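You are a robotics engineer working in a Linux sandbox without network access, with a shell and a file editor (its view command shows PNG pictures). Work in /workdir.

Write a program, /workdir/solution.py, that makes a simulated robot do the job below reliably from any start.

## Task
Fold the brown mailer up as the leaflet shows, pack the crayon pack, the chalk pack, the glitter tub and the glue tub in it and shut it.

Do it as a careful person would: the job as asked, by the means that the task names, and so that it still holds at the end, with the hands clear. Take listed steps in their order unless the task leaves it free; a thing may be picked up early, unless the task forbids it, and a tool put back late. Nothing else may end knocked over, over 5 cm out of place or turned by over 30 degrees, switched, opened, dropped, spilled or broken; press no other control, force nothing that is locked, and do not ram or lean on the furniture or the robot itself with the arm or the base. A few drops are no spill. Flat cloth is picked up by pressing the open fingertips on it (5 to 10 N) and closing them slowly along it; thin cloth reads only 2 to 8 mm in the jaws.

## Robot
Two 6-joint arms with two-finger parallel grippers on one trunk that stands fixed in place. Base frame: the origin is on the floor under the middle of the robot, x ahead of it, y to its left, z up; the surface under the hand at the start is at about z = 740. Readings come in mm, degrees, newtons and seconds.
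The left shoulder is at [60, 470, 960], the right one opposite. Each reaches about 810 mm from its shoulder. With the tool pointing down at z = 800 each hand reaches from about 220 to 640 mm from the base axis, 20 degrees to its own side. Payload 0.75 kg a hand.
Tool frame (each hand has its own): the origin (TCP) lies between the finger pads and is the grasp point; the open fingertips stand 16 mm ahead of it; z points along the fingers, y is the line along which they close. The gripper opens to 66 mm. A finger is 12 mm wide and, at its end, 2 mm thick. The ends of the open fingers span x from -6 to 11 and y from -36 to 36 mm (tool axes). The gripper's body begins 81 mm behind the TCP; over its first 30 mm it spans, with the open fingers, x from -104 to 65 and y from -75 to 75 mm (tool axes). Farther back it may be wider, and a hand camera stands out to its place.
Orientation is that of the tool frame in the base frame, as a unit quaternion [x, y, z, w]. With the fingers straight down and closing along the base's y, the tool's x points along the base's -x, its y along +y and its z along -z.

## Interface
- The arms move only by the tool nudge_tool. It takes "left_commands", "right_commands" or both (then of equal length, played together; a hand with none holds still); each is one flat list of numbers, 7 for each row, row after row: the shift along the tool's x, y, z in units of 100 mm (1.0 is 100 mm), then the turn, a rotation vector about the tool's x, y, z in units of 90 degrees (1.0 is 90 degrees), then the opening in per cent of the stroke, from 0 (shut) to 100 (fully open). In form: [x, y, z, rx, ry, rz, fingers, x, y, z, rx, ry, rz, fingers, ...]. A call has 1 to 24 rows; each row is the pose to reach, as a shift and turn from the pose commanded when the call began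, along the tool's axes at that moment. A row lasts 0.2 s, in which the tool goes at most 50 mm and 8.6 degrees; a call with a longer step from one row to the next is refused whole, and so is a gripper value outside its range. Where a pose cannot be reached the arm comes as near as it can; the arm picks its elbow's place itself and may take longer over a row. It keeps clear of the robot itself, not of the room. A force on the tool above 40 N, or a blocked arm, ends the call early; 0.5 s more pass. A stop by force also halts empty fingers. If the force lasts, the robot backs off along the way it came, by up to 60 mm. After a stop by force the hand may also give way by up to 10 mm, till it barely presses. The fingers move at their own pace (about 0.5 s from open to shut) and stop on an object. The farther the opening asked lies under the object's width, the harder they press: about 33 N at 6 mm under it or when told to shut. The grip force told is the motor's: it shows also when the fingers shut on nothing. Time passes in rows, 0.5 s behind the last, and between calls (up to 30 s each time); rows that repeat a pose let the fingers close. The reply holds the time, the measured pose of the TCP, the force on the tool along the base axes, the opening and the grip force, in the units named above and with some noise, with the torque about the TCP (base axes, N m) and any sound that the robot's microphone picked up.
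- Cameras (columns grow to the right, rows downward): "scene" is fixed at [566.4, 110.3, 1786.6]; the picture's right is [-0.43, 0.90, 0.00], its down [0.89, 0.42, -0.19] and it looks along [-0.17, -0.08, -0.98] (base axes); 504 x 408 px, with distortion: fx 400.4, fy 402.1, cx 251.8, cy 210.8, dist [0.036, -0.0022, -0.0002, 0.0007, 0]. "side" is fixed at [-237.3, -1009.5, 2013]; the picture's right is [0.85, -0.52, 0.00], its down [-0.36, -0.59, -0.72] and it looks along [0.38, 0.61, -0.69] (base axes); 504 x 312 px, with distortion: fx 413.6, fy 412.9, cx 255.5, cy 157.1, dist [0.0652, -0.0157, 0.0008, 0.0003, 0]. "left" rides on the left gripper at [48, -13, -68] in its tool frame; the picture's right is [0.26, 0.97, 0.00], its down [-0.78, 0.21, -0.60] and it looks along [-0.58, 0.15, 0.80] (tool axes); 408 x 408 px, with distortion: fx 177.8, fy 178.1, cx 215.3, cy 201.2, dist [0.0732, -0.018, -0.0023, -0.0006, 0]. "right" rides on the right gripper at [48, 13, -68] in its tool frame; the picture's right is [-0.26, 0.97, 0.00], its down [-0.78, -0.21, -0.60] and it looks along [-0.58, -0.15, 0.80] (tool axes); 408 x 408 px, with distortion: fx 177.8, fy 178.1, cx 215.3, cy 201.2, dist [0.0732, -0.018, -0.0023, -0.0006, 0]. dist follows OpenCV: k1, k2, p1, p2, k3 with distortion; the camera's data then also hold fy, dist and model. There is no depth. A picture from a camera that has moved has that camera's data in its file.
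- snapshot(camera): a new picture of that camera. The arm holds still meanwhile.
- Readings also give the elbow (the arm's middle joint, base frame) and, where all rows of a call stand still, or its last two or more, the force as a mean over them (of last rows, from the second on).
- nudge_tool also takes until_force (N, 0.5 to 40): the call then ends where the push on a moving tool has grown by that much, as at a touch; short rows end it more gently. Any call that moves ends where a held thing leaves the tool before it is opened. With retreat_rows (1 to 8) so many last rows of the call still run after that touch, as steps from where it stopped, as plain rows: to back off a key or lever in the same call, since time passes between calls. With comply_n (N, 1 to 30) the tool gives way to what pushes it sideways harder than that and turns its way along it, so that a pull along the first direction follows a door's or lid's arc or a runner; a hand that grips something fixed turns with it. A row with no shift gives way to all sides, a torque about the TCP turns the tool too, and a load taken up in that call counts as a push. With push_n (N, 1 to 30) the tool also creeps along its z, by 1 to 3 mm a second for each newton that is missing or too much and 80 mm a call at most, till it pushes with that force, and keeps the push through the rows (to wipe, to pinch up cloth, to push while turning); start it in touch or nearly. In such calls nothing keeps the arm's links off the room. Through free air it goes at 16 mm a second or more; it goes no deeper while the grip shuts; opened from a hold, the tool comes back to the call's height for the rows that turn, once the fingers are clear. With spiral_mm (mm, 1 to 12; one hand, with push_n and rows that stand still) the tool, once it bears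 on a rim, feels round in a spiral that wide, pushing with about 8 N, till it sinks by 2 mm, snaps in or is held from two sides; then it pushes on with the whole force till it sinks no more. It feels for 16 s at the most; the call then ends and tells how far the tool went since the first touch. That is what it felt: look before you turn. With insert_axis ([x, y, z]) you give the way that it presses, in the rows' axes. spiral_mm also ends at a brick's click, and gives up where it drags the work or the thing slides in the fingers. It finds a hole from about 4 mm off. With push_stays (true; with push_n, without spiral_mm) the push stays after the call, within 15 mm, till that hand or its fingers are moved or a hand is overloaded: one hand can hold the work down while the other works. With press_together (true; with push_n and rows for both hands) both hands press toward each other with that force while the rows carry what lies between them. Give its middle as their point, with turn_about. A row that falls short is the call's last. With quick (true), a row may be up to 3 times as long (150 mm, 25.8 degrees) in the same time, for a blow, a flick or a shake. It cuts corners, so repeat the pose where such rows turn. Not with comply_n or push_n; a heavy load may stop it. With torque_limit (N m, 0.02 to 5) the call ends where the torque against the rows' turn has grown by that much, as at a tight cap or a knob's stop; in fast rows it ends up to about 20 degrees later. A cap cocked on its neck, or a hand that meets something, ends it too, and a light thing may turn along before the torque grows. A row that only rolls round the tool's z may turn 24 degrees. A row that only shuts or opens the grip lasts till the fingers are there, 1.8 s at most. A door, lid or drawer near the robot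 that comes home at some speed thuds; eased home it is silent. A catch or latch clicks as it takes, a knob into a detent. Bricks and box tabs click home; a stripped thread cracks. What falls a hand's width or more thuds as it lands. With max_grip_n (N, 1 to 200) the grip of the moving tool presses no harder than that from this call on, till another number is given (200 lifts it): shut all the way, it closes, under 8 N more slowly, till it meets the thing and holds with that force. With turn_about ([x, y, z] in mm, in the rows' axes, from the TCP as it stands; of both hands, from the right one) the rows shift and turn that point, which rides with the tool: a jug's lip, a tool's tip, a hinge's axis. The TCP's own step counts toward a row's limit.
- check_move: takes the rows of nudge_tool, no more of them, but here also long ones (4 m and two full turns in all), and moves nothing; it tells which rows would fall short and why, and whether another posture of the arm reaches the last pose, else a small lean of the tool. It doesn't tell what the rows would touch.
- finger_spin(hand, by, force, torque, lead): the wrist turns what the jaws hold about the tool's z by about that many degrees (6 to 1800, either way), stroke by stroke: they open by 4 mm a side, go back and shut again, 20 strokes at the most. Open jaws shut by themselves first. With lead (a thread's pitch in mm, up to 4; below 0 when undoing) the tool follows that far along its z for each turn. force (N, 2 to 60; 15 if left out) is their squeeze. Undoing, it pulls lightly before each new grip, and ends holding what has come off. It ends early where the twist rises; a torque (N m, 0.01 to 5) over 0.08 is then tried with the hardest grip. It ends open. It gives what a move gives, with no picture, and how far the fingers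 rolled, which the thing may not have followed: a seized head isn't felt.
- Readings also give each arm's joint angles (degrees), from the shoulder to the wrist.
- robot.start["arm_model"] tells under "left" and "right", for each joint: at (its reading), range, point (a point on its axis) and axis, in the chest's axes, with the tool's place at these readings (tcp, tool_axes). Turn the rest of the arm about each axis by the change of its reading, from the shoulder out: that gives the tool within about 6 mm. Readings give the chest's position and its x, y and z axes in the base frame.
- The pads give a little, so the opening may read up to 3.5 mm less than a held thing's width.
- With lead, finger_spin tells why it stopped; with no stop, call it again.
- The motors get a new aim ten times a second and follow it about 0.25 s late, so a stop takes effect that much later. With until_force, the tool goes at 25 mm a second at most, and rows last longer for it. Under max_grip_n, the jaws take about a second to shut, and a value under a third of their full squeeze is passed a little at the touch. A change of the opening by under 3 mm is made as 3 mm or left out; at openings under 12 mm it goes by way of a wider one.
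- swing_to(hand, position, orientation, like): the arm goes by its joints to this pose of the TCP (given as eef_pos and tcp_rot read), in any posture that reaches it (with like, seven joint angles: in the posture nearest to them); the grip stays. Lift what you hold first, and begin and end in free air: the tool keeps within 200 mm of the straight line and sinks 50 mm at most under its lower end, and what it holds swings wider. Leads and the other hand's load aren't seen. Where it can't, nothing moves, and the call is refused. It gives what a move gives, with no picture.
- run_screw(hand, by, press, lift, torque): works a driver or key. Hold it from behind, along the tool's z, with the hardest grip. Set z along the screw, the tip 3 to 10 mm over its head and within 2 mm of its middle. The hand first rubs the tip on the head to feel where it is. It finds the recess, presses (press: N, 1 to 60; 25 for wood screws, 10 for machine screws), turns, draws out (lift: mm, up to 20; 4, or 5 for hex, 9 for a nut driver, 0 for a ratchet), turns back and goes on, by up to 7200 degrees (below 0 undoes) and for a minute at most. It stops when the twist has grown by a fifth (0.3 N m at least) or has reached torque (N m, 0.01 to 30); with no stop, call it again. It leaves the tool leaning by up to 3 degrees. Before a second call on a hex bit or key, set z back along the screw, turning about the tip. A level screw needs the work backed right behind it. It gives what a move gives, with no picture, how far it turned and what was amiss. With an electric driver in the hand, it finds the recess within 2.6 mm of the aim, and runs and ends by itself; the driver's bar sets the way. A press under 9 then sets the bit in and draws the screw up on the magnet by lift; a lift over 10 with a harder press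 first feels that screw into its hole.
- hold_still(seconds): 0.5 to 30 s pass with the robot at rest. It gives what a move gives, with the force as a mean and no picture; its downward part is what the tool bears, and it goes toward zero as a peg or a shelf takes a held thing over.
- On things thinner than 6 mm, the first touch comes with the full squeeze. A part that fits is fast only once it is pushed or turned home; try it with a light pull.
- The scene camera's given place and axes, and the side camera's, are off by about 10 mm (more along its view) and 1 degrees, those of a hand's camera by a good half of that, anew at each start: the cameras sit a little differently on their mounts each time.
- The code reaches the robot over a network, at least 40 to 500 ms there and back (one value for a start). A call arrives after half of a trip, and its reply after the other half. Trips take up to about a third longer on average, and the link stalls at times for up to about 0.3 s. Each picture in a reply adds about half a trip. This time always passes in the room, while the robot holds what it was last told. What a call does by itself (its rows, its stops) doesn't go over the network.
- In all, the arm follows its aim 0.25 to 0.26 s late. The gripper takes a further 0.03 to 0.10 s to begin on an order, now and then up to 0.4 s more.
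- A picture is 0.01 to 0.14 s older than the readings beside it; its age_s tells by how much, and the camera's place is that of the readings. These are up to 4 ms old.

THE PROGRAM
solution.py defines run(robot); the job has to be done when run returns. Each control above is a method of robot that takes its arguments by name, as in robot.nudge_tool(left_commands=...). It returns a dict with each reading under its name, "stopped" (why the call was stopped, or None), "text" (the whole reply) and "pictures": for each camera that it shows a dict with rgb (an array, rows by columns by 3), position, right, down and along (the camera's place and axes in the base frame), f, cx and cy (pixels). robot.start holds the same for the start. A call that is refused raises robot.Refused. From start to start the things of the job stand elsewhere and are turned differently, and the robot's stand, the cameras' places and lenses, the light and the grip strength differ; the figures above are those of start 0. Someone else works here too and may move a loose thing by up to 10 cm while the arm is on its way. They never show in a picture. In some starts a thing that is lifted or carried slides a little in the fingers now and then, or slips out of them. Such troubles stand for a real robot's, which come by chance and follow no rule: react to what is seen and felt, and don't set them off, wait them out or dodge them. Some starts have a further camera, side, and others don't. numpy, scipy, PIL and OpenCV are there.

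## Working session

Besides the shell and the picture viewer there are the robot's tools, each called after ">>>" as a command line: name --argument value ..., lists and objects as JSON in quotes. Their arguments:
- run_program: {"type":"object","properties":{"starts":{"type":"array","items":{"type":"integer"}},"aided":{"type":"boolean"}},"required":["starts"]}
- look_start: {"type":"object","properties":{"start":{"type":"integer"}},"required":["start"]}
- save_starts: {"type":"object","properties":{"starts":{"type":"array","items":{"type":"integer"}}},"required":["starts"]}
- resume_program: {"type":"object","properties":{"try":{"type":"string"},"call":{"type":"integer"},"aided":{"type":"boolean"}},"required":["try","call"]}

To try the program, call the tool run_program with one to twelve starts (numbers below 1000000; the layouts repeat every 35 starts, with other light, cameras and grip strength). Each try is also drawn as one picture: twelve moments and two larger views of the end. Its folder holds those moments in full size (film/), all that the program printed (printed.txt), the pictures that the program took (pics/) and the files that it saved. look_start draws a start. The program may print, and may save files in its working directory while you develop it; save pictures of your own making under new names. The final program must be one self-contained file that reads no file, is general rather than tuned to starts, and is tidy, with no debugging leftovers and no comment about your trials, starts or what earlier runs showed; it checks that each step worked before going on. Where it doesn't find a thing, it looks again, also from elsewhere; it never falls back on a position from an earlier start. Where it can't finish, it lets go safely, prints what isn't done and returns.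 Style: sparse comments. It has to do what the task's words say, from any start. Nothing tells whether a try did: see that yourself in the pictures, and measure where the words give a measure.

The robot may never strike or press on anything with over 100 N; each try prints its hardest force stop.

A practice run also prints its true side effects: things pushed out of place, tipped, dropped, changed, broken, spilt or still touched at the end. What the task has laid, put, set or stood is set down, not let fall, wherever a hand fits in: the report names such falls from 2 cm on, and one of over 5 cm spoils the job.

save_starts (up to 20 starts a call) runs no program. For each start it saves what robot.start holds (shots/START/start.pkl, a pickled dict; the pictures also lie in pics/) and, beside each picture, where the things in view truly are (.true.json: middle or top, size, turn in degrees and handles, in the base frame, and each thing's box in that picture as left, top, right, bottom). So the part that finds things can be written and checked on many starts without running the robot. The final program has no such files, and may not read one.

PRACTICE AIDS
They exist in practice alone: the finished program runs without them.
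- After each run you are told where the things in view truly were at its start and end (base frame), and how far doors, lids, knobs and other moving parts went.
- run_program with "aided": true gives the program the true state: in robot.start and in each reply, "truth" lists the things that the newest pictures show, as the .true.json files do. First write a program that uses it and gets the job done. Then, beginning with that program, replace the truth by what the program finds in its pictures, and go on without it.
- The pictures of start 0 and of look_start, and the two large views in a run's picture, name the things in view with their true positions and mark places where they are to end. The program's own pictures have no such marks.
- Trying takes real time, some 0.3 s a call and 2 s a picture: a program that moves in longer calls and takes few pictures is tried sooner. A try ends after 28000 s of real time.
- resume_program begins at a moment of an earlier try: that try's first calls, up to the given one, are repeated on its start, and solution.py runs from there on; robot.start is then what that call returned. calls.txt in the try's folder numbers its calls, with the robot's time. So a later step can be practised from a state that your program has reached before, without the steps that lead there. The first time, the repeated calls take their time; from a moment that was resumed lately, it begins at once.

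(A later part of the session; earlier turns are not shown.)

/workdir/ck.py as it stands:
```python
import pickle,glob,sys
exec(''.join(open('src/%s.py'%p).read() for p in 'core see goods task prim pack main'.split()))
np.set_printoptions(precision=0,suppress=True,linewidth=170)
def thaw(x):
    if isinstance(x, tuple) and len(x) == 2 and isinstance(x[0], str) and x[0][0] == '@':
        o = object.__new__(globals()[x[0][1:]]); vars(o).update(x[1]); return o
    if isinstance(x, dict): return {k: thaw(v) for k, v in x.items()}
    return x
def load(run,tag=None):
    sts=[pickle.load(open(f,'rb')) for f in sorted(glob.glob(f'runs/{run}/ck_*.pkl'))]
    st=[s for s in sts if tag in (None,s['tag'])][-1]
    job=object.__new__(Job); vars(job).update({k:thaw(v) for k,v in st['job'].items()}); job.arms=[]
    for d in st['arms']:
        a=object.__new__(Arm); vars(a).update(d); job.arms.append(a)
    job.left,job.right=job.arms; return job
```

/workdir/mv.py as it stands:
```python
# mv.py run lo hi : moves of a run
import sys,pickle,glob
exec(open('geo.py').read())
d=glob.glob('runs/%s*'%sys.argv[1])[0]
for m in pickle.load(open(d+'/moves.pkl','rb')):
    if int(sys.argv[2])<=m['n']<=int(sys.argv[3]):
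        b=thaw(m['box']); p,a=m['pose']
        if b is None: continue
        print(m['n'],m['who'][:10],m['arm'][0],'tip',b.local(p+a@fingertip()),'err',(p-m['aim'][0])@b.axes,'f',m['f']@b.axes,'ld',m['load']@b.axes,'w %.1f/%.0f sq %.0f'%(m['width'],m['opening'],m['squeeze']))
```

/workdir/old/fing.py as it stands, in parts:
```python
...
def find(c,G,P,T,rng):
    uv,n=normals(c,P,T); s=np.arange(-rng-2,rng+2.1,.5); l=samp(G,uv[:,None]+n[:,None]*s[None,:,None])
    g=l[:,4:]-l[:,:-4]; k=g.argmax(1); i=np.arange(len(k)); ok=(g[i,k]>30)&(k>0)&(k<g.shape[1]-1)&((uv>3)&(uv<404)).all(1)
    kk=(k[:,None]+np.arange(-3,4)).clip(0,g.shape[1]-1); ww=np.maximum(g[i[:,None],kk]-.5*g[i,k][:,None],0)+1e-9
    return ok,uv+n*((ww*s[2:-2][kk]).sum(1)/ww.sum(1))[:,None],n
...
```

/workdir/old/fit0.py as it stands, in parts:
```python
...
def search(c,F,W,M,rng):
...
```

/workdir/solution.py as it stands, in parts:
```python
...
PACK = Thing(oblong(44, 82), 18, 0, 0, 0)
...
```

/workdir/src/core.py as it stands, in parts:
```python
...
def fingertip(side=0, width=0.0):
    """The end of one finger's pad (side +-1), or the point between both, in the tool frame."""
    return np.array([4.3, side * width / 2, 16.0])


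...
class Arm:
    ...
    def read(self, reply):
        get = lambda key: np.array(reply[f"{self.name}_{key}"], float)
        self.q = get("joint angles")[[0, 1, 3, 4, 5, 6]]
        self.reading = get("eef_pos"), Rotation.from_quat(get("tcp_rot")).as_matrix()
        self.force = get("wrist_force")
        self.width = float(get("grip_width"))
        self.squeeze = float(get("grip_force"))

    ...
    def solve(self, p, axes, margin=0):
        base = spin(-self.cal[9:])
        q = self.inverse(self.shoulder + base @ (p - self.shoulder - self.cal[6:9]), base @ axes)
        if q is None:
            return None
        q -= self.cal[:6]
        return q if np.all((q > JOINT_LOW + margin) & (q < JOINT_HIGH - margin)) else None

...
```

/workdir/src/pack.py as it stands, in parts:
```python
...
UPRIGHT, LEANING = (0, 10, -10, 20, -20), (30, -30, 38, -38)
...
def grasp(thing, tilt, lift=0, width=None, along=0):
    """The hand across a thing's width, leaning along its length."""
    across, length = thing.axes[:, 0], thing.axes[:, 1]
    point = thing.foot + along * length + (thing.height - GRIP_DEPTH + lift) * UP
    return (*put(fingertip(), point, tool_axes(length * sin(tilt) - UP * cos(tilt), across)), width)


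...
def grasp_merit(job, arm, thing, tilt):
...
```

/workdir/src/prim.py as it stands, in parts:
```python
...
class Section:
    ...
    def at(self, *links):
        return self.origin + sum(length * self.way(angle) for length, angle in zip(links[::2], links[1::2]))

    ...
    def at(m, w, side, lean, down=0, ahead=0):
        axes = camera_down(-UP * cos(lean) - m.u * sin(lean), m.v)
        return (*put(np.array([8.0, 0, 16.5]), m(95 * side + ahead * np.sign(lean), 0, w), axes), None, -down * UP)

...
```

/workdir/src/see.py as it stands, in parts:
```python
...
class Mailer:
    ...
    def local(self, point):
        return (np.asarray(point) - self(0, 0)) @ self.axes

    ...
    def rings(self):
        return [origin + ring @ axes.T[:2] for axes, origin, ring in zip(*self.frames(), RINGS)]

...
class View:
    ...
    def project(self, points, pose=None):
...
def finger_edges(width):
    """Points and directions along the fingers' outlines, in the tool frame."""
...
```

```bash
cd /workdir; for s in 3 20 5 14 17 26 8 33; do echo "== $s"; grep -E "CKPT packing the glue" -A3 runs/094_start$s/log.txt | cut -c1-120; python3 - <<E
import pickle
L=pickle.load(open('runs/094_start$s/log.pkl','rb'))
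import re
n=int(re.search(r'CKPT packing the glue tub \| call (\d+)',open('runs/094_start$s/log.txt').read())[1])
T={}
for e in L:
    if e['n']<=n+4: T.update(e['truth']); b=e.get('fit') or e['box']
print('   true',{k[13:]:T[k]['now'] for k in T if k[13:] in ('lid','tuck flap','left lid wing','right lid wing','front wall','back wall')},'model lid %.0f tuck %.0f'%(b[1]['angles']['lid'],b[1]['angles']['tuck']))
E
done; python3 mv.py 094_start8 566 575 | cut -c1-130;  python3 mv.py 094_start33 655 672 | cut -c1-130
```

```text
== 3
CKPT packing the glue tub | call 507 t 1089 real 1521
511 shut (395 198 -90) d 3 1 0.4 z-0.1  | 1.00 0.99
522 shut (397 199 -89) d -1 0 0.2 z-1.6 bw=91 l=91-4 tf=89  | 1.00 0.99
CKPT shutting the lid | call 523 t 1119 real 1572
   true {'left lid wing': 92.9, 'front wall': 89.3, 'lid': -26.3, 'back wall': 89.8, 'tuck flap': 66.2, 'right lid wing': 92.9} model lid -25 tuck 68
== 20
CKPT packing the glue tub | call 527 t 1136 real 1608
531 shut (387 206 -90) d 10 1 0.4 z1.3  | 1.00 1.00
542 shut (387 207 -88) d 5 1 -0.0 z-0.7 bw=91 l=91-4 tf=89  | 1.00 0.99
CKPT shutting the lid | call 543 t 1166 real 1665
   true {'back wall': 89.3, 'front wall': 89.2, 'left lid wing': 93.2, 'lid': -27.7, 'tuck flap': 66.8, 'right lid wing': 93.0} model lid -27 tuck 67
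== 5
CKPT packing the glue tub | call 530 t 1116 real 1594
534 shut (394 204 -89) d 3 2 0.4 z1.7  | 1.00 1.00
545 shut (403 205 -89) d -2 2 1.3 z-0.3 l=91-4 tf=89  | 1.00 0.99
CKPT shutting the lid | call 546 t 1146 real 1651
   true {'front wall': 89.1, 'back wall': 89.1, 'left lid wing': 93.0, 'lid': -28.9, 'tuck flap': 66.6, 'right lid wing': 92.4} model lid -29 tuck 68
== 14
CKPT packing the glue tub | call 625 t 1407 real 1994
628 take_front (389 289 -76) d -4 2 -0.3 z0.9  | 1.00 1.00
634 bring (392 198 -87) d -5 2 0.4 z1.1  | 0.94 0.99
637 shut (392 198 -87) d 2 2 0.4 z3.1  | 0.99 0.96
   true {'front wall': 89.7, 'back wall': 89.4, 'left lid wing': 92.5, 'lid': -27.2, 'right lid wing': 93.6, 'tuck flap': 66.7} model lid -25 tuck 69
== 17
CKPT packing the glue tub | call 623 t 1426 real 2157
627 shut (396 205 -88) d 1 -1 -0.1 z3.3  | 1.00 1.00
638 shut (400 206 -89) d -5 -7 -0.4 z-1.4 l=91-4 tf=89  | 1.00 0.99
CKPT shutting the lid | call 639 t 1461 real 2204
   true {'lid': -27.8, 'back wall': 89.3, 'front wall': 89.4, 'left lid wing': 94.1, 'tuck flap': 78.9, 'right lid wing': 93.1} model lid -27 tuck 76
== 26
CKPT packing the glue tub | call 504 t 1265 real 1887
508 shut (389 201 -89) d 4 -3 -0.1 z0.6  | 1.00 1.00
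519 shut (391 201 -89) d -1 -3 -0.0 z-1.0 bw=91 l=91-4 tf=89  | 1.00 0.99
CKPT shutting the lid | call 520 t 1302 real 1944
   true {'back wall': 89.4, 'left lid wing': 94.2, 'front wall': 89.2, 'lid': -27.2, 'right lid wing': 93.6, 'tuck flap': 66.7} model lid -27 tuck 69
== 8
CKPT packing the glue tub | call 563 t 1229 real 1830
567 shut (389 203 -88) d 2 10 0.2 z1.0  | 0.99 0.99
  STOP 573 stopped in row 21 (left hand): the force on the tool passed its limit at 45 N (the readings are from after th
FAILED 574 shutting the lid : the left hand was stopped ['shut', 'logged_move', 'move']
   true {'left lid wing': 94.1, 'front wall': 90.5, 'lid': -26.2, 'back wall': 89.3, 'right lid wing': 93.7, 'tuck flap': 66.8} model lid -27 tuck 62
== 33
CKPT packing the glue tub | call 648 t 1393 real 2024
651 take_front (384 261 -73) d -1 -1 0.2 z-0.2  | 1.00 1.00
657 bring (387 201 -87) d 0 -3 0.1 z-0.6  | 0.96 0.98
660 shut (387 201 -87) d -4 -4 -0.3 z0.6  | 0.99 0.95
   true {'front wall': 90.5, 'left lid wing': 93.0, 'back wall': 90.2, 'lid': -24.8, 'right lid wing': 93.7, 'tuck flap': 66.5} model lid -24 tuck 69
568 shut l tip [ -6.1 102.2 171.6] err [1.9 1.7 6.6] f [ 8.2 16.6  3.5] ld [0. 0. 0.] w 37.8/38 sq 0
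569 shut l tip [ -6.1 100.7 168. ] err [1.8 0.4 2.9] f [ -4.3 -10.6   1.6] ld [0. 0. 0.] w 37.8/38 sq 0
570 shut l tip [ -6.  100.3 165.6] err [1.8 0.1 0.5] f [5.1 7.9 8.1] ld [0. 0. 0.] w 37.8/38 sq 0
571 shut l tip [ -6.1  98.9 165.4] err [ 1.9 -1.4  0.3] f [-5.2 -9.8  1.2] ld [0. 0. 0.] w 37.8/38 sq 0
574 shut l tip [ -5.9 -31.  109.2] err [0. 0. 0.] f [-5.8 -8.2  0.9] ld [0. 0. 0.] w 15.7/14 sq 1
575 withdraw l tip [-11.9 -15.8 172.1] err [-3.5  3.6 -6.1] f [ 1.5  0.6 -7.4] ld [0. 0. 0.] w 29.4/30 sq 0
655 bring l tip [  1.1 -65.5  96.3] err [ 1.1 -1.7 -1.1] f [-0.8 -0.4 -8.2] ld [0. 0. 0.] w 43.7/44 sq 0
658 shut l tip [ -8.3 123.  201.1] err [-0.2  1.  -6.9] f [16.  27.4  4. ] ld [0. 0. 0.] w 37.8/38 sq 0
661 shut l tip [ -7.5 102.3 173.2] err [0.5 1.9 8.1] f [10.9 18.9  6.5] ld [0. 0. 0.] w 37.8/38 sq 0
662 shut l tip [ -7.1  99.8 169.7] err [ 0.8 -0.4  4.6] f [2.1 2.7 8.5] ld [0. 0. 0.] w 37.8/38 sq 0
663 shut l tip [ -7.3  99.6 167.1] err [ 0.6 -0.5  2. ] f [3.4 4.6 9.7] ld [0. 0. 0.] w 37.8/38 sq 0
664 shut l tip [ -7.2  99.3 165.6] err [ 0.8 -0.8  0.4] f [-2.3 -4.2  7.3] ld [0. 0. 0.] w 37.8/38 sq 0
666 shut l tip [ -8.7 -39.4  70.8] err [-0.7 -1.9  4.6] f [4.5 5.  8. ] ld [0. 0. 0.] w 14.9/14 sq 1
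667 shut l tip [ -7.3 -37.9  70.7] err [ 0.7 -0.5  4.5] f [-5.3 -5.8 -0.9] ld [0. 0. 0.] w 14.3/14 sq 1
668 shut l tip [ -9.6 -40.6 132.8] err [-1.5 -3.1 -3.5] f [-0.5  0.6 -7.4] ld [0. 0. 0.] w 14.3/14 sq 0
669 shut l tip [-179.   -23.9   92.6] err [ 0.3 -3.9 -1.4] f [ 4.6  9.8 -2. ] ld [0. 0. 0.] w 65.7/66 sq 0
```

```bash
cd /workdir; sed -n '/CKPT packing the glue/,$p' runs/094_start33/log.txt | cut -c1-140 | head -9; sed -n '/CKPT packing the glue/,$p' runs/094_start8/log.txt | cut -c1-140 | sed -n 5,9p; for s in 3 20 5 17; do n=$(grep -oP 'CKPT packing the glue tub \| call \K\d+' runs/094_start$s/log.txt); python3 mv.py 094_start$s $n 700 | cut -c1-130 | sed -n '1p;5,7p'; done; cat > tmp/sv.py <<'E'
exec(open('ck.py').read())
ims=[]
for run,ns in (('094_start8',(566,)),('094_start33',(659,670)),('094_start3',(510,))):
  L={e['n']:e for e in pickle.load(open(f'runs/{run}/log.pkl','rb'))}
  for n in ns:
    e=L[n]; v=View(e['picture'],None,e['white']); v.pose=e['pose']; m=thaw(L[n+1]['fit'])
    im=v.rgb.copy()
    for r in m.rings(): cv2.polylines(im,[np.int32(v.project(r))],True,(0,255,0),1)
    ims.append(im)
cv2.imwrite('tmp/a.png',np.hstack(ims)[...,::-1])
E
python3 tmp/sv.py
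```

```text
CKPT packing the glue tub | call 648 t 1393 real 2024
651 take_front (384 261 -73) d -1 -1 0.2 z-0.2  | 1.00 1.00
657 bring (387 201 -87) d 0 -3 0.1 z-0.6  | 0.96 0.98
660 shut (387 201 -87) d -4 -4 -0.3 z0.6  | 0.99 0.95
671 shut (391 212 -93) d -3 -1 -0.2 z-1.0 l=51 tf=70+20  | 0.86 0.96
ORACLE {'tf': '90/71'} 3
673 shut (391 212 -93) d -3 -1 0.0 z-1.1 tf=70-3  | 1.00 0.99
FAILED 673 shutting the lid : the lid sprang open ['shut', 'need']
679 T  (391 212 -93) d -3 -1 0.0 z-1.1 
581 T  (397 203 -87) d -6 10 -0.8 z1.0 
582 run (397 203 -87) d 1 6 0.8 z0.0  | 0.94
585 shut (397 203 -87) d 1 7 0.6 z-0.4 l=36  | 1.00 0.99
596 shut (416 209 -89) d -14 6 -7.9 z4.4 l=52 tf=63+27  | 0.91 0.88
ORACLE {'tf': '90/63'} 32
509 shut l tip [ -9.6 121.  209.8] err [-1.5  1.8 -0.5] f [ -6.2 -12.3  -0.6] ld [0. 0. 0.] w 37.6/38 sq 0
515 shut l tip [ -9.1  99.4 166.6] err [-1.2  1.3  0.3] f [1.  5.8 6.5] ld [0. 0. 0.] w 37.6/38 sq 0
517 shut l tip [ -6.4 -41.2  67.2] err [ 1.6 -3.6  1. ] f [ 7.7  8.2 -1.4] ld [0. 0. 0.] w 13.7/14 sq 0
518 shut l tip [ -6.3 -41.3  64.2] err [ 1.8 -3.7 -2. ] f [ 1.1  0.7 -6.1] ld [0. 0. 0.] w 13.8/14 sq 0
529 shut l tip [ -8.6 122.1 206.6] err [-0.6 -0.  -1.5] f [2.4 3.2 4.7] ld [0. 0. 0.] w 38.0/38 sq 0
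535 shut l tip [ -9.9 100.4 162.7] err [-1.8 -0.1 -2.1] f [-5.2 -6.   5. ] ld [0. 0. 0.] w 38.0/38 sq 0
537 shut l tip [ -3.  -40.4  66.3] err [ 5.  -2.8  0.1] f [ 7.4  8.3 -1.3] ld [0. 0. 0.] w 13.8/14 sq 0
538 shut l tip [ -2.9 -40.   65.5] err [ 5.1 -2.5 -0.7] f [ 2.2  2.2 -6.7] ld [0. 0. 0.] w 13.8/14 sq 0
532 shut l tip [ -8.3 125.1 201.3] err [-0.2 -0.7 -3.8] f [ 5.2 10.2 -0.8] ld [0. 0. 0.] w 37.8/38 sq 0
538 shut l tip [ -7.  103.5 162.2] err [ 1.  -0.5 -0.6] f [5.5 8.9 7.7] ld [0. 0. 0.] w 37.8/38 sq 0
540 shut l tip [ -8.5 -37.2  66.9] err [-0.5  0.3  0.7] f [ 7.3  9.6 -1.5] ld [0. 0. 0.] w 14.3/14 sq 0
541 shut l tip [ -8.3 -36.8  66.4] err [-0.3  0.7  0.1] f [ 2.   0.7 -6.8] ld [0. 0. 0.] w 14.0/14 sq 0
625 shut l tip [ -7.4 122.4 212.9] err [ 0.5 -0.5  5.4] f [5.2 9.2 4.8] ld [0. 0. 0.] w 37.7/38 sq 0
631 shut l tip [ -7.4 100.6 163.7] err [ 0.6 -0.7 -0.8] f [-0.2 -0.7 -3.2] ld [0. 0. 0.] w 37.7/38 sq 0
633 shut l tip [ -8.3 -37.2  66.5] err [-0.3  0.2  0.3] f [ 8.2  9.3 -3.1] ld [0. 0. 0.] w 13.9/14 sq 0
634 shut l tip [ -8.3 -37.6  64.6] err [-0.3 -0.2 -1.6] f [ 0.1  0.1 -7.3] ld [0. 0. 0.] w 13.9/14 sq 0
```

View /workdir/tmp/a.png

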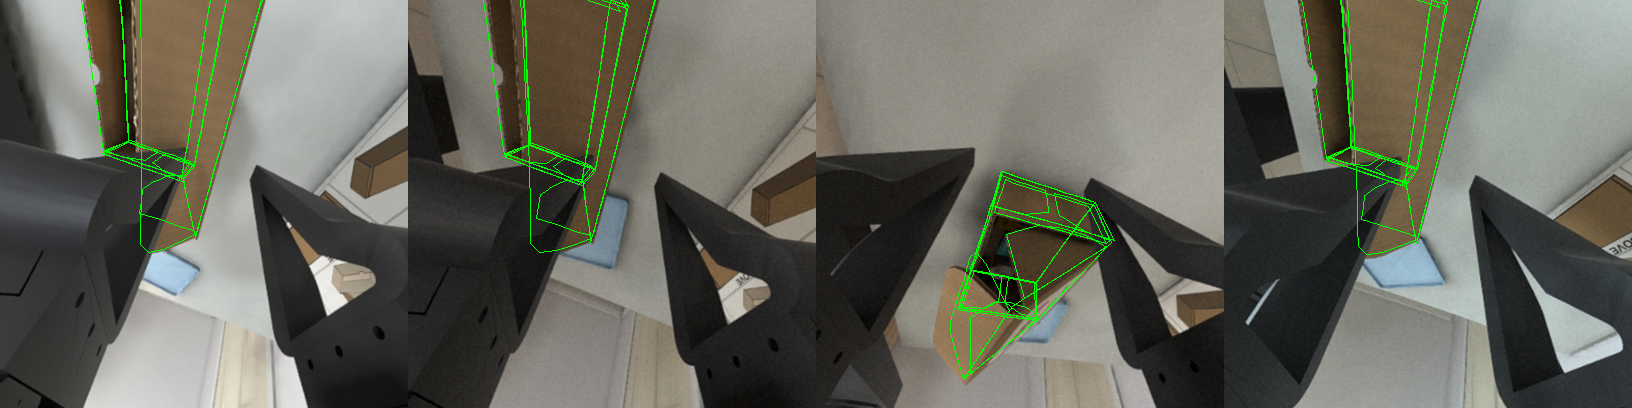

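```bash
cd /workdir; echo == 1; sed -n '/CKPT the left wing/,$p' runs/094_start1/log.txt | grep -v -E "find (chalk|glitt|glue )" | cut -c1-150 | head -22; python3 mv.py 094_start1 404 414 | cut -c1-140; echo == 14; sed -n '/CKPT the left wing/,/CKPT packing the crayon/p' runs/094_start14/log.txt | grep -v -E "find (chalk|glitt|glue )" | cut -c1-120 | head -14; echo == 33;  sed -n '/CKPT packing the crayon/,/CKPT packing the chalk/p' runs/094_start33/log.txt | grep -v -E "find (glitt|glue )" | cut -c1-120 | head -9
```

```text
== 1
CKPT the left wing | call 392 t 831 real 1379
397 seek (388 206 -89) d 4 -3 -0.1 z0.0 tf=66 lwt=85+5 liw=94-4 llw=93  | 1.00
  find crayo s (372 -225 74) d -1 -2 -4 1 
  find crayo r (373 -224 73) d 0 -1 0 0 
408 seek (388 206 -89) d 4 -3 -0.0 z0.0  | 1.00
  find crayo s (397 -202 70) d 0 0 0 -1 
  find crayo r (396 -203 70) d -1 -1 0 -1 
  TXT 414 right hand out of reach, approached as far as the arm can: row 1 (row 1: the arm can't take that pose from this posture; short by 0.0 mm and
FAILED 414 packing the crayon pack : the right hand was stopped ['pack', 'transfer', 'pick', 'let_go', 'logged_move', 'move']
421 T  (388 206 -89) d 4 -3 -0.0 z0.0 
422 run (388 206 -89) d 4 -3 0.0 z0.0  | 1.00
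425 seek (388 206 -89) d 4 -3 -0.1 z0.0  | 1.00
  find crayo s (402 -196 71) d 0 -2 0 1 
  find crayo r (401 -196 70) d -1 -2 0 0 
435 seek (388 206 -89) d 4 -3 0.0 z0.0  | 1.00
  find crayo s (407 -189 74) d 1 -3 0 1 
  find crayo r (406 -188 74) d 0 -2 0 1 
445 seek (388 206 -89) d 4 -3 0.0 z0.0  | 1.00
  find crayo s (412 -178 75) d 0 -2 0 0 
  find crayo r (411 -177 74) d -1 -1 0 -1 
457 seek (388 206 -89) d 4 -3 -0.0 z0.0  | 1.00
  find crayo s (417 -170 75) d 1 -2 0 1 
405 squeeze l tip [-166.2 -107.    74.4] err [-0.9  3.   0.1] f [0.9 1.4 3.8] ld [0. 0. 0.] w 50.1/50 sq 0
408 squeeze l tip [-95.8 -59.9  44.8] err [-3.3  1.7 -0.7] f [-2.7  5.3 -1.6] ld [0. 0. 0.] w 50.3/50 sq 0
409 squeeze l tip [-76.7 -59.   45. ] err [-1.9 -0.5 -0.5] f [-1.1  2.4  0.4] ld [0. 0. 0.] w 7.7/0 sq 19
410 squeeze l tip [-159.4  -53.7   83.4] err [-0.9 -1.1 -0.7] f [ 1.7 -0.3 -8.3] ld [0. 0. 0.] w 49.8/50 sq 0
412 squeeze l tip [-172.1  111.3   61.6] err [-1.  -1.2 -2. ] f [ 2.  -7.3  5. ] ld [0. 0. 0.] w 49.8/50 sq 0
== 14
CKPT the left wing | call 441 t 980 real 1548
447 seek (391 204 -89) d -2 2 0.5 z0.0 tf=67 lwt=90 liw=90 llw=93  | 1.00
  find crayo s (457 -44 82) d -3 3 -4 0 
  find crayo r (458 -43 262) d -2 4 0 0 
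  find crayo l (457 -48 259) d -3 1 0 1 
466 seek (391 204 -89) d -2 2 0.5 z0.0  | 1.00
  find crayo s (454 -46 259) d -6 3 0 1 
  find crayo r (458 -46 259) d -2 3 0 1 
  find crayo l (453 -46 259) d -4 -0 0 1 
492 transfer (397 255 -79) d -5 3 0.9 z0.7  | 1.00 1.00
  find crayo l (392 249 -91) d -6 -1 -7 -2 1
FAILED 494 packing the crayon pack : the mailer has moved ['pack', 'transfer', 'need']
501 T  (397 255 -79) d -5 3 0.9 z0.7 
502 run (397 255 -79) d -3 3 0.6 z0.0  | 1.00
== 33
CKPT packing the crayon pack | call 516 t 1103 real 1727
519 seek (387 215 -86) d -4 -0 0.1 z0.0  | 1.00
  find chalk s (492 -3 8) d 0 3 0 2 
  find chalk l (495 -8 6) d 3 -2 0 0 
530 transfer (385 257 -73) d 1 -1 0.5 z-1.5 l=-25  | 0.99 1.00
  find chalk l (401 205 93) d 12 4 -5 -1 1
FAILED 531 packing the chalk pack : the mailer has moved ['pack', 'transfer', 'need']
538 T  (385 257 -73) d 1 -1 0.5 z-1.5 
539 run (385 257 -73) d -1 1 -0.0 z0.0  | 1.00
```

```bash
cd /workdir; cat > mv.py <<'E'
# mv.py run lo hi [abs] : moves of a run
exec(open('ck.py').read())
np.set_printoptions(precision=1)
for m in pickle.load(open('runs/%s/moves.pkl'%sys.argv[1],'rb')):
    if int(sys.argv[2])<=m['n']<=int(sys.argv[3]):
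        b=thaw(m['box']); p,a=m['pose']
        if b is None: continue
        if len(sys.argv)>4: b=Mailer(0,0,0)
        print(m['n'],m['who'][:10],m['arm'][0],'tip',b.local(p+a@fingertip()),'err',(p-m['aim'][0])@b.axes,'f',(m['f']@b.axes).round(),'ld',(m['load']@b.axes).round(),'w %.1f/%.0f sq %.0f'%(m['width'],m['opening'],m['squeeze']),*(['z',(a[:,2]*100).round(),'y',(a[:,1]*100).round()] if len(sys.argv)>4 else []))
E
python3 mv.py 094_start1 398 406 a | cut -c1-170; grep -m1 "TXT 414" runs/094_start1/log.txt; echo; python3 mv.py 094_start14 447 492 a | cut -c1-170 | grep -v " park "; echo;  python3 mv.py 094_start33 520 531 a | cut -c1-170
```

```text
398 pick r tip [ 372.4 -226.6   77.7] err [ 0.4 -1.6 -7.3] f [-8. -7.  1.] ld [0. 0. 0.] w 66.0/66 sq 0 z [  -0.   -1. -100.] y [28. 96. -1.]
400 pick r tip [ 372.7 -226.    30.5] err [-0.3 -1.9 -1.5] f [-2. -2.  3.] ld [0. 0. 0.] w 66.0/66 sq 0 z [  -0.   -0. -100.] y [29. 96. -0.]
401 pick r tip [ 373.  -223.3   31.8] err [ 0.1  0.7 -0.2] f [-5. -4. -1.] ld [0. 0. 0.] w 66.0/66 sq 0 z [  -0.    0. -100.] y [30. 96. -0.]
402 pick r tip [ 375.9 -220.8   21.3] err [ 2.6  3.  11.3] f [-5. -4. 22.] ld [0. 0. 0.] w 64.8/66 sq 0 z [   1.    1. -100.] y [29. 96.  2.]
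403 pick r tip [ 377.6 -213.    21.4] err [ 4.2 10.6 11.4] f [-3.  0. 16.] ld [0. 0. 0.] w 36.7/36 sq 2 z [   3.    2. -100.] y [29. 96.  3.]
404 pick r tip [ 372.7 -222.6   81.1] err [-0.3  1.4  1.1] f [-1. -0. -7.] ld [0. 0. 0.] w 66.0/66 sq 0 z [  -0.    0. -100.] y [29. 96.  0.]
405 travel r tip [ 245.5 -598.8  257.5] err [-0.4  1.4  3.5] f [ 7. -4.  2.] ld [0. 0. 0.] w 66.0/66 sq 0 z [   2.   -1. -100.] y [  1. 100.  -1.]
406 aside l tip [365.4 504.5 186.4] err [-0.9 -0.6  2.4] f [-4. -0.  1.] ld [0. 0. 0.] w 53.3/53 sq 0 z [   1.    0. -100.] y [42. 91.  1.]
  TXT 414 right hand out of reach, approached as far as the arm can: row 1 (row 1: the arm can't take that pose from this posture; short by 0.0 mm and 3.0 degrees)

449 pick r tip [452.4 -42.   80.3] err [-4.4  2.2 -4.7] f [-12. -14.  -0.] ld [0. 0. 0.] w 66.0/66 sq 0 z [ 16.  -3. -99.] y [-14. -99.   1.]
451 pick r tip [456.8 -43.1  31.8] err [-1.3 -0.1 -0.3] f [1. 2. 4.] ld [0. 0. 0.] w 66.0/66 sq 0 z [ 17.  -2. -98.] y [-13. -99.   0.]
452 pick r tip [457.5 -44.9   7.5] err [-0.5 -2.  -2.5] f [3. 4. 2.] ld [0. 0. 0.] w 66.0/66 sq 0 z [ 17.  -2. -99.] y [-14. -99.   0.]
453 pick r tip [457.4 -45.6   6.5] err [-0.6 -2.6 -3.5] f [-6. -7.  5.] ld [0. 0. 0.] w 43.6/36 sq 9 z [ 17.  -3. -99.] y [-14. -99.   0.]
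454 transfer r tip [457.  -46.3  34.3] err [-0.9 -3.1 -9.7] f [ 5.  6. -8.] ld [0. 0. 0.] w 43.6/36 sq 10 z [ 17.  -3. -99.] y [-15. -99.   1.]
455 transfer r tip [459.1 -45.   42.1] err [ 1.8 -2.9 -1.8] f [-12. -15.   1.] ld [0. 0. 0.] w 43.6/36 sq 10 z [ 17.  -4. -99.] y [-21. -98.  -0.]
456 transfer r tip [456.6 -46.    6.7] err [-0.6 -3.8 -1.8] f [ -9. -12.   5.] ld [0. 0. 0.] w 43.6/36 sq 10 z [ 16.  -5. -99.] y [-21. -98.   1.]
457 transfer r tip [457.7 -45.   85.9] err [ 0.5 -2.8 -7.6] f [ 3.  2. -7.] ld [0. 0. 0.] w 50.5/50 sq 0 z [ 16.  -4. -99.] y [-21. -98.   1.]
459 travel r tip [ 245.8 -600.2  256.4] err [-0.  -0.1  2.4] f [ 8. -5.  1.] ld [0. 0. 0.] w 66.0/66 sq 0 z [   1.   -1. -100.] y [  0. 100.  -1.]
461 pick l tip [455.3 -41.   79.9] err [-2.   0.9 -5. ] f [ 2. -2.  4.] ld [0. 0. 0.] w 66.0/66 sq 0 z [ 33.  -6. -94.] y [-21. -98.  -1.]
464 aside l tip [369.7 508.1 187.8] err [3.5 0.1 3.8] f [-0.  0.  5.] ld [0. 0. 0.] w 66.0/66 sq 0 z [   1.    0. -100.] y [42. 91.  0.]
465 travel r tip [ 243.7 -599.6  255.3] err [-2.1  0.4  1.3] f [ 4. -0.  4.] ld [0. 0. 0.] w 66.0/66 sq 0 z [   0.   -0. -100.] y [  0. 100.  -0.]
468 pick r tip [450.8 -46.7  79. ] err [-3.4 -0.5 -5.9] f [-7. -7.  2.] ld [0. 0. 0.] w 66.0/66 sq 0 z [ 16.  -4. -99.] y [-19. -98.   1.]
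470 pick r tip [460.2 -48.1  30.6] err [ 1.9 -2.1 -1.4] f [1. 1. 3.] ld [0. 0. 0.] w 66.0/66 sq 0 z [ 17.  -3. -99.] y [-19. -98.   0.]
471 pick r tip [459.  -46.5  31.2] err [ 0.7 -0.4 -0.8] f [-12. -14.   2.] ld [0. 0. 0.] w 66.0/66 sq 0 z [ 17.  -3. -98.] y [-20. -98.   0.]
472 pick r tip [457.5 -47.8   6.2] err [-0.8 -1.6 -3.8] f [-11. -13.   3.] ld [0. 0. 0.] w 66.0/66 sq 0 z [ 17.  -4. -98.] y [-20. -98.   1.]
473 pick r tip [458.  -47.9   5.9] err [-0.4 -1.7 -4.1] f [-2. -4.  3.] ld [0. 0. 0.] w 43.6/36 sq 10 z [ 17.  -4. -98.] y [-20. -98.   1.]
474 transfer r tip [457.5 -47.2  34.8] err [-0.7 -0.9 -9.2] f [ 8.  8. -6.] ld [0. 0. 0.] w 43.6/36 sq 10 z [ 16.  -5. -99.] y [-20. -98.   2.]
475 transfer r tip [456.4 -41.4  40.8] err [-0.9  0.6 -3.2] f [-10. -13.   1.] ld [0. 0. 0.] w 43.6/36 sq 10 z [ 17.  -4. -99.] y [-21. -98.   0.]
476 transfer r tip [454.8 -43.6   6.2] err [-2.5 -1.5 -2.3] f [ -9. -10.   4.] ld [0. 0. 0.] w 43.6/36 sq 10 z [ 16.  -4. -99.] y [-21. -98.   1.]
477 transfer r tip [456.9 -42.2  85.1] err [-0.4 -0.  -8.4] f [ 2.  3. -8.] ld [0. 0. 0.] w 50.5/50 sq 0 z [ 16.  -4. -99.] y [-21. -98.   1.]
479 travel r tip [ 246.3 -600.   257.9] err [0.4 0.2 3.9] f [ 7. -4.  1.] ld [0. 0. 0.] w 66.0/66 sq 0 z [   1.   -1. -100.] y [  0. 100.  -1.]
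481 pick l tip [455.4 -41.   80.5] err [-1.9  0.9 -4.4] f [ 3. -3.  3.] ld [0. 0. 0.] w 66.0/66 sq 0 z [ 33.  -6. -94.] y [-22. -98.  -1.]
483 pick l tip [455.6 -42.9  28.7] err [ 2.3  3.  -3.2] f [-12.  18.   4.] ld [0. 0. 0.] w 66.0/66 sq 0 z [ 33.  -6. -94.] y [-18. -98.  -1.]
484 pick l tip [454.3 -46.4  29.5] err [ 0.9 -0.4 -2.5] f [-2.  5. -4.] ld [0. 0. 0.] w 66.0/66 sq 0 z [ 34.  -6. -94.] y [-19. -98.  -0.]
485 pick l tip [452.1 -46.4  27.4] err [-1.1 -0.3 -4.5] f [ 17. -25.  -6.] ld [0. 0. 0.] w 66.0/66 sq 0 z [ 33.  -7. -94.] y [-19. -98.   0.]
486 pick l tip [452.5 -44.9  30.8] err [-0.9  1.1 -1.2] f [ 16. -26.  -7.] ld [0. 0. 0.] w 66.0/66 sq 0 z [ 33.  -6. -94.] y [-20. -98.  -0.]
487 pick l tip [452.6 -46.   14.1] err [-0.7  0.1  4.1] f [-8. 12.  5.] ld [0. 0. 0.] w 66.0/66 sq 0 z [ 34.  -7. -94.] y [-20. -98.   0.]
488 pick l tip [454.  -46.2  11.6] err [ 0.6 -0.2  1.6] f [ 2. -4.  0.] ld [0. 0. 0.] w 43.6/36 sq 9 z [ 34.  -7. -94.] y [-19. -98.  -0.]
489 transfer l tip [453.8 -47.6  47.9] err [ 0.4 -1.5  3.9] f [ 16. -25.  -5.] ld [0. 0. 0.] w 43.6/36 sq 10 z [ 34.  -7. -94.] y [-19. -98.   1.]
490 transfer l tip [393.9 250.8  90.9] err [2.  0.7 6.7] f [ 9. -8. -5.] ld [0. 0. 0.] w 43.6/36 sq 10 z [ 36.  -0. -93.] y [   3. -100.    1.]

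521 pick l tip [492.6  -2.7  77.4] err [ 0.7  0.2 -7.6] f [ 4. -5.  4.] ld [0. 0. 0.] w 66.0/66 sq 0 z [  4. -34. -94.] y [99. 13. -1.]
523 pick l tip [494.7  -6.   31.9] err [-0.3  1.9 -0.1] f [-14.  14.   3.] ld [0. 0. 0.] w 66.0/66 sq 0 z [  4. -34. -94.] y [99. 11. -0.]
524 pick l tip [494.9  -7.3  32.6] err [-0.1  0.8  0.5] f [-3.  4.  4.] ld [0. 0. 0.] w 66.0/66 sq 0 z [  4. -34. -94.] y [99. 11. -0.]
525 pick l tip [495.1  -6.8   7.6] err [ 0.1  1.  -2.4] f [-12.  12.   6.] ld [0. 0. 0.] w 66.0/66 sq 0 z [  3. -33. -94.] y [99. 10.  0.]
526 pick l tip [497.1  -8.2   7.8] err [ 2.1 -0.2 -2.2] f [10. -9.  5.] ld [0. 0. 0.] w 43.4/36 sq 10 z [  4. -34. -94.] y [99. 10.  0.]
527 transfer l tip [493.8  -6.   34.9] err [-0.9  1.8 -9. ] f [ 1. -2. -8.] ld [0. 0. 0.] w 43.4/36 sq 10 z [  2. -33. -94.] y [99. 10. -1.]
528 transfer l tip [389.2 200.8  84.9] err [ 1.2 -0.1  0.9] f [ 9. -9. -6.] ld [0. 0. 0.] w 43.4/36 sq 10 z [ 34.   3. -94.] y [ -7. 100.   0.]
531 transfer l tip [495.  -10.7  10.4] err [ 0.  -2.6  1.4] f [-17.  17.   9.] ld [0. 0. 0.] w 43.4/36 sq 10 z [  3. -35. -94.] y [99. 11. -0.]
```

```bash
cd /workdir; cat > tmp/m1.py <<'E'
exec(open('ck.py').read())
np.set_printoptions(precision=1)
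ims=[]
for s in (1,3,8,20,5,12,14,17,26,33):
    job=load(f'094_start{s}','finding the mailer'); print(s,'L',job.left.mount[:3],job.left.cal[:9],'R',job.right.mount[:3],job.right.cal[:9])
L={e['n']:e for e in pickle.load(open('runs/094_start1/log.pkl','rb'))}
for n in (399,397,408):
    e=L[n]; v=View(e['picture'],None,e['white']); v.pose=e['pose']; im=v.rgb.copy()
    if e['cam']=='right':
        (p,a),w=e['arms'][1]
        for q in v.project(p+finger_edges(w)[0]@a.T): cv2.circle(im,tuple(np.int32(q)),1,(0,255,0))
    else:
        c=v.project(np.array([400,-200,740.])).astype(int); im=cv2.resize(im[max(0,c[1]-80):c[1]+80,max(0,c[0]-80):c[0]+80],(408,408))
    ims.append(im)
cv2.imwrite('tmp/a.png',np.hstack(ims)[...,::-1])
E
python3 tmp/m1.py
```

```text
1 L [10.3 -5.6 -4.6] [ 0.7 -0.5 -0.2 -0.5 -1.2  1.6  0.5 -3.1 -1.7] R [-2.6 -2.1 -1.4] [-0.4  0.5 -0.3 -0.2  0.4 -0.9 -1.2  0.5  1.9]
3 L [-1.6  2.4  2.2] [-0.   0.3 -0.  -0.7  0.2  0.2 -0.4 -1.4  0. ] R [-2.  -2.8  8. ] [-0.5  0.7 -0.2  2.5 -0.5 -1.3 -0.6  0.9  0.7]
8 L [-2.4 -1.7 -8.3] [ 0.7 -0.1  0.1 -4.4 -0.1  1.9 -0.4 -2.  -0.5] R [-2.4  1.4 -4.5] [ 0.4  0.7 -0.4  1.  -2.7  2.2 -0.   2.9  2.8]
20 L [ 1.1  1.4 -2.8] [ 0.8 -0.2  0.1 -2.4 -2.1 -3.9 -1.3 -1.7 -0.8] R [-3.5 -0.7 11.7] [ 0.4 -0.2 -0.2 -0.3 -1.5  0.6  0.8  3.6 -1.4]
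5 L [-3.9  0.8  9.4] [-0.3 -0.4  0.1 -0.8  1.8  0.4  2.1 -2.8 -0.5] R [-2.1  0.3  9.9] [ 0.8  1.  -0.3 -0.9 -1.3 -5.9 -1.   3.9  2. ]
12 L [-8.7  2.3 -0.2] [ 0.2 -0.2  0.2 -3.5  1.7 -4.6  1.4 -4.7 -1.3] R [-2.5  3.  -1.3] [ 2.   1.  -0.7 -3.9 -2.3 -3.5 -2.1  5.2 -0.5]
14 L [-11.3   0.8  10.5] [ 1.2 -0.7  0.6 -3.5 -0.2  1.  -1.9 -3.2 -1.5] R [ 5.  -3.4 -9.5] [ 1.1  0.7 -0.5 -3.1  0.3  1.3 -0.2  3.5  0.6]
17 L [-9.6 -2.3  9.4] [ 0.3 -0.5 -0.   0.2 -0.1 -1.4  0.2 -2.7 -0.4] R [-8.6  3.8 -1.9] [ 0.   0.2  0.7 -1.3  1.8  2.7  1.1  2.4 -0.7]
26 L [ 7.9 -7.  -5.4] [-0.4  0.1 -0.4  1.2  0.5 -0.3  1.3 -1.4 -0.7] R [  8.7  -2.6 -18.3] [ 0.2  1.1 -0.8 -0.8  0.9  0.2 -1.1  1.7  1.9]
33 L [-0.1 -1.9 -7.5] [-0.8 -0.4  0.4  1.2  0.2  1.3 -0.8 -3.3 -1.6] R [ 3.8  2.3 -1.3] [ 0.6  0.2  0.1 -1.1 -1.5 -0.  -1.5  2.2 -1.9]
```

View /workdir/tmp/a.png

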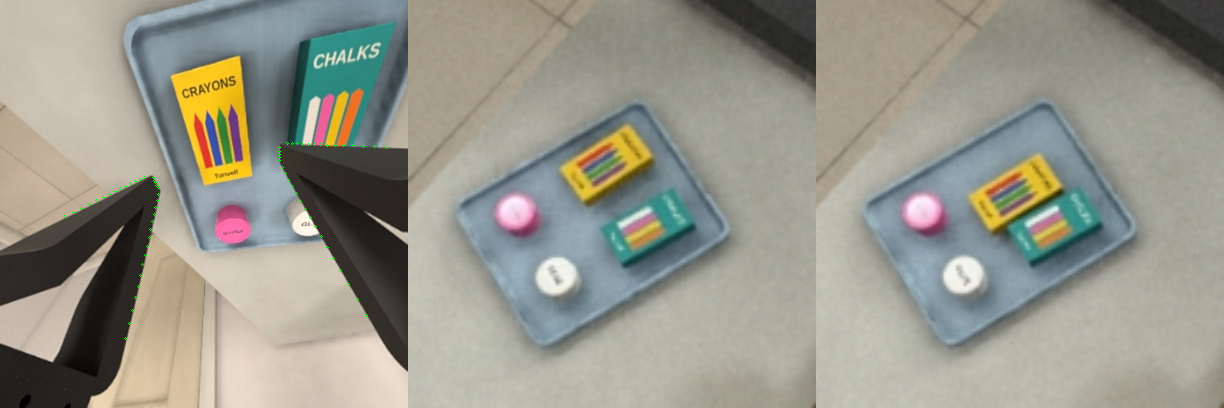

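```bash
cd /workdir; cat > tmp/c12.py <<'E'
exec(open('ck.py').read())
np.set_printoptions(precision=1)
job=load('094_start12','packing the crayon pack'); t=job.goods['chalk pack']; print(t.foot,t.yaw)
for turn in (0,180):
  for tilt in UPRIGHT:
    s=t.at(*t.foot,t.yaw+turn); print(turn,tilt,round(grasp_merit(job,job.right,s,tilt),1),job.right.solve(*grasp(s,tilt)[:2],-30))
job=load('094_start1','the left wing')
print(job.right.solve(*grasp(PACK.at(396,-203,744,70),0)[:2]))
E
python3 tmp/c12.py; python3 - <<'E'
import pickle,glob,numpy as np
for d in sorted(glob.glob('/workdir/runs/09[14]_start*')):
    L=pickle.load(open(d+'/log.pkl','rb')); last={}; out=[]
    for e in L:
        for k in ('crayon pack','chalk pack','glitter tub','glue tub','goods tray'):
            if k in e['truth']:
                c=np.array(e['truth'][k]['centre'])
                if k in last and 6<np.linalg.norm(c-last[k])<115 and c[2]<760 and last[k][2]<760 and last[k][1]<60: out.append((e['n'],k[:4],(c-last[k])[:2].tolist()))
                last[k]=c
    print(d[-10:],out[:4])
E
for s in 3 20 5 17 26; do grep -c "find.* [lr] " runs/094_start$s/log.txt; done | tr '\n' ' '; grep -h "None" runs/094_start{3,20,5,17,26,8,33,14}/log.txt | cut -c1-80 | head -20
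```

```text
[ 331. -209.  744.] -45
0 0 -1 [ 41.1  25.4 116.8   3.3  40.2 182.1]
0 10 -1 [ 40.9  21.8 125.4   3.9  25.1 181.4]
0 -10 -1 [ 41.3  30.4 107.5   3.1  54.5 182.4]
0 20 -1 [ 40.6  19.9 133.4   7.8   9.1 177.3]
0 -20 -1 [ 41.4  36.3  97.8   2.9  68.2 182.5]
180 0 12 [ 41.2  26.4 114.7   3.3  41.2   2.1]
180 10 12 [ 41.3  31.6 105.3   3.1  55.4   2.4]
180 -10 12 [ 41.   22.4 123.5   3.9  26.4   1.5]
180 20 12 [41.5 37.8 95.5  3.  69.   2.5]
180 -20 4.6 [ 40.7  20.1 131.7   6.9  10.6  -1.8]
[ 38.2  33.9 100.7  -0.2  45.   59.1]
91_start12 []
91_start20 []
91_start27 []
091_start3 []
091_start5 []
091_start8 []
094_start1 [(408, 'cray', [24.0, 21.0]), (420, 'cray', [5.0, 8.0]), (435, 'cray', [4.0, 8.0]), (435, 'chal', [4.0, 5.0])]
94_start12 []
94_start14 []
94_start17 [(55, 'cray', [7.0, -4.0]), (55, 'chal', [6.0, -6.0]), (83, 'good', [6.0, -4.0])]
94_start20 [(433, 'chal', [-12.0, -89.0]), (447, 'chal', [13.0, 88.0])]
94_start26 [(425, 'chal', [-78.0, -13.0])]
094_start3 []
94_start33 []
094_start5 []
094_start8 []
14 16 14 13 13   find chalk s None [270.0, -94.0, 749.0] 
  find chalk s None [491.0, -7.0, 753.0] 
  find chalk s None [491.0, -7.0, 753.0] 
  find crayo s None [450.0, -44.0, 753.0] 
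  find crayo s None [450.0, -44.0, 753.0] 
  find crayo s None [446.0, -41.0, 753.0] 
  find crayo s None [446.0, -41.0, 753.0] 
```

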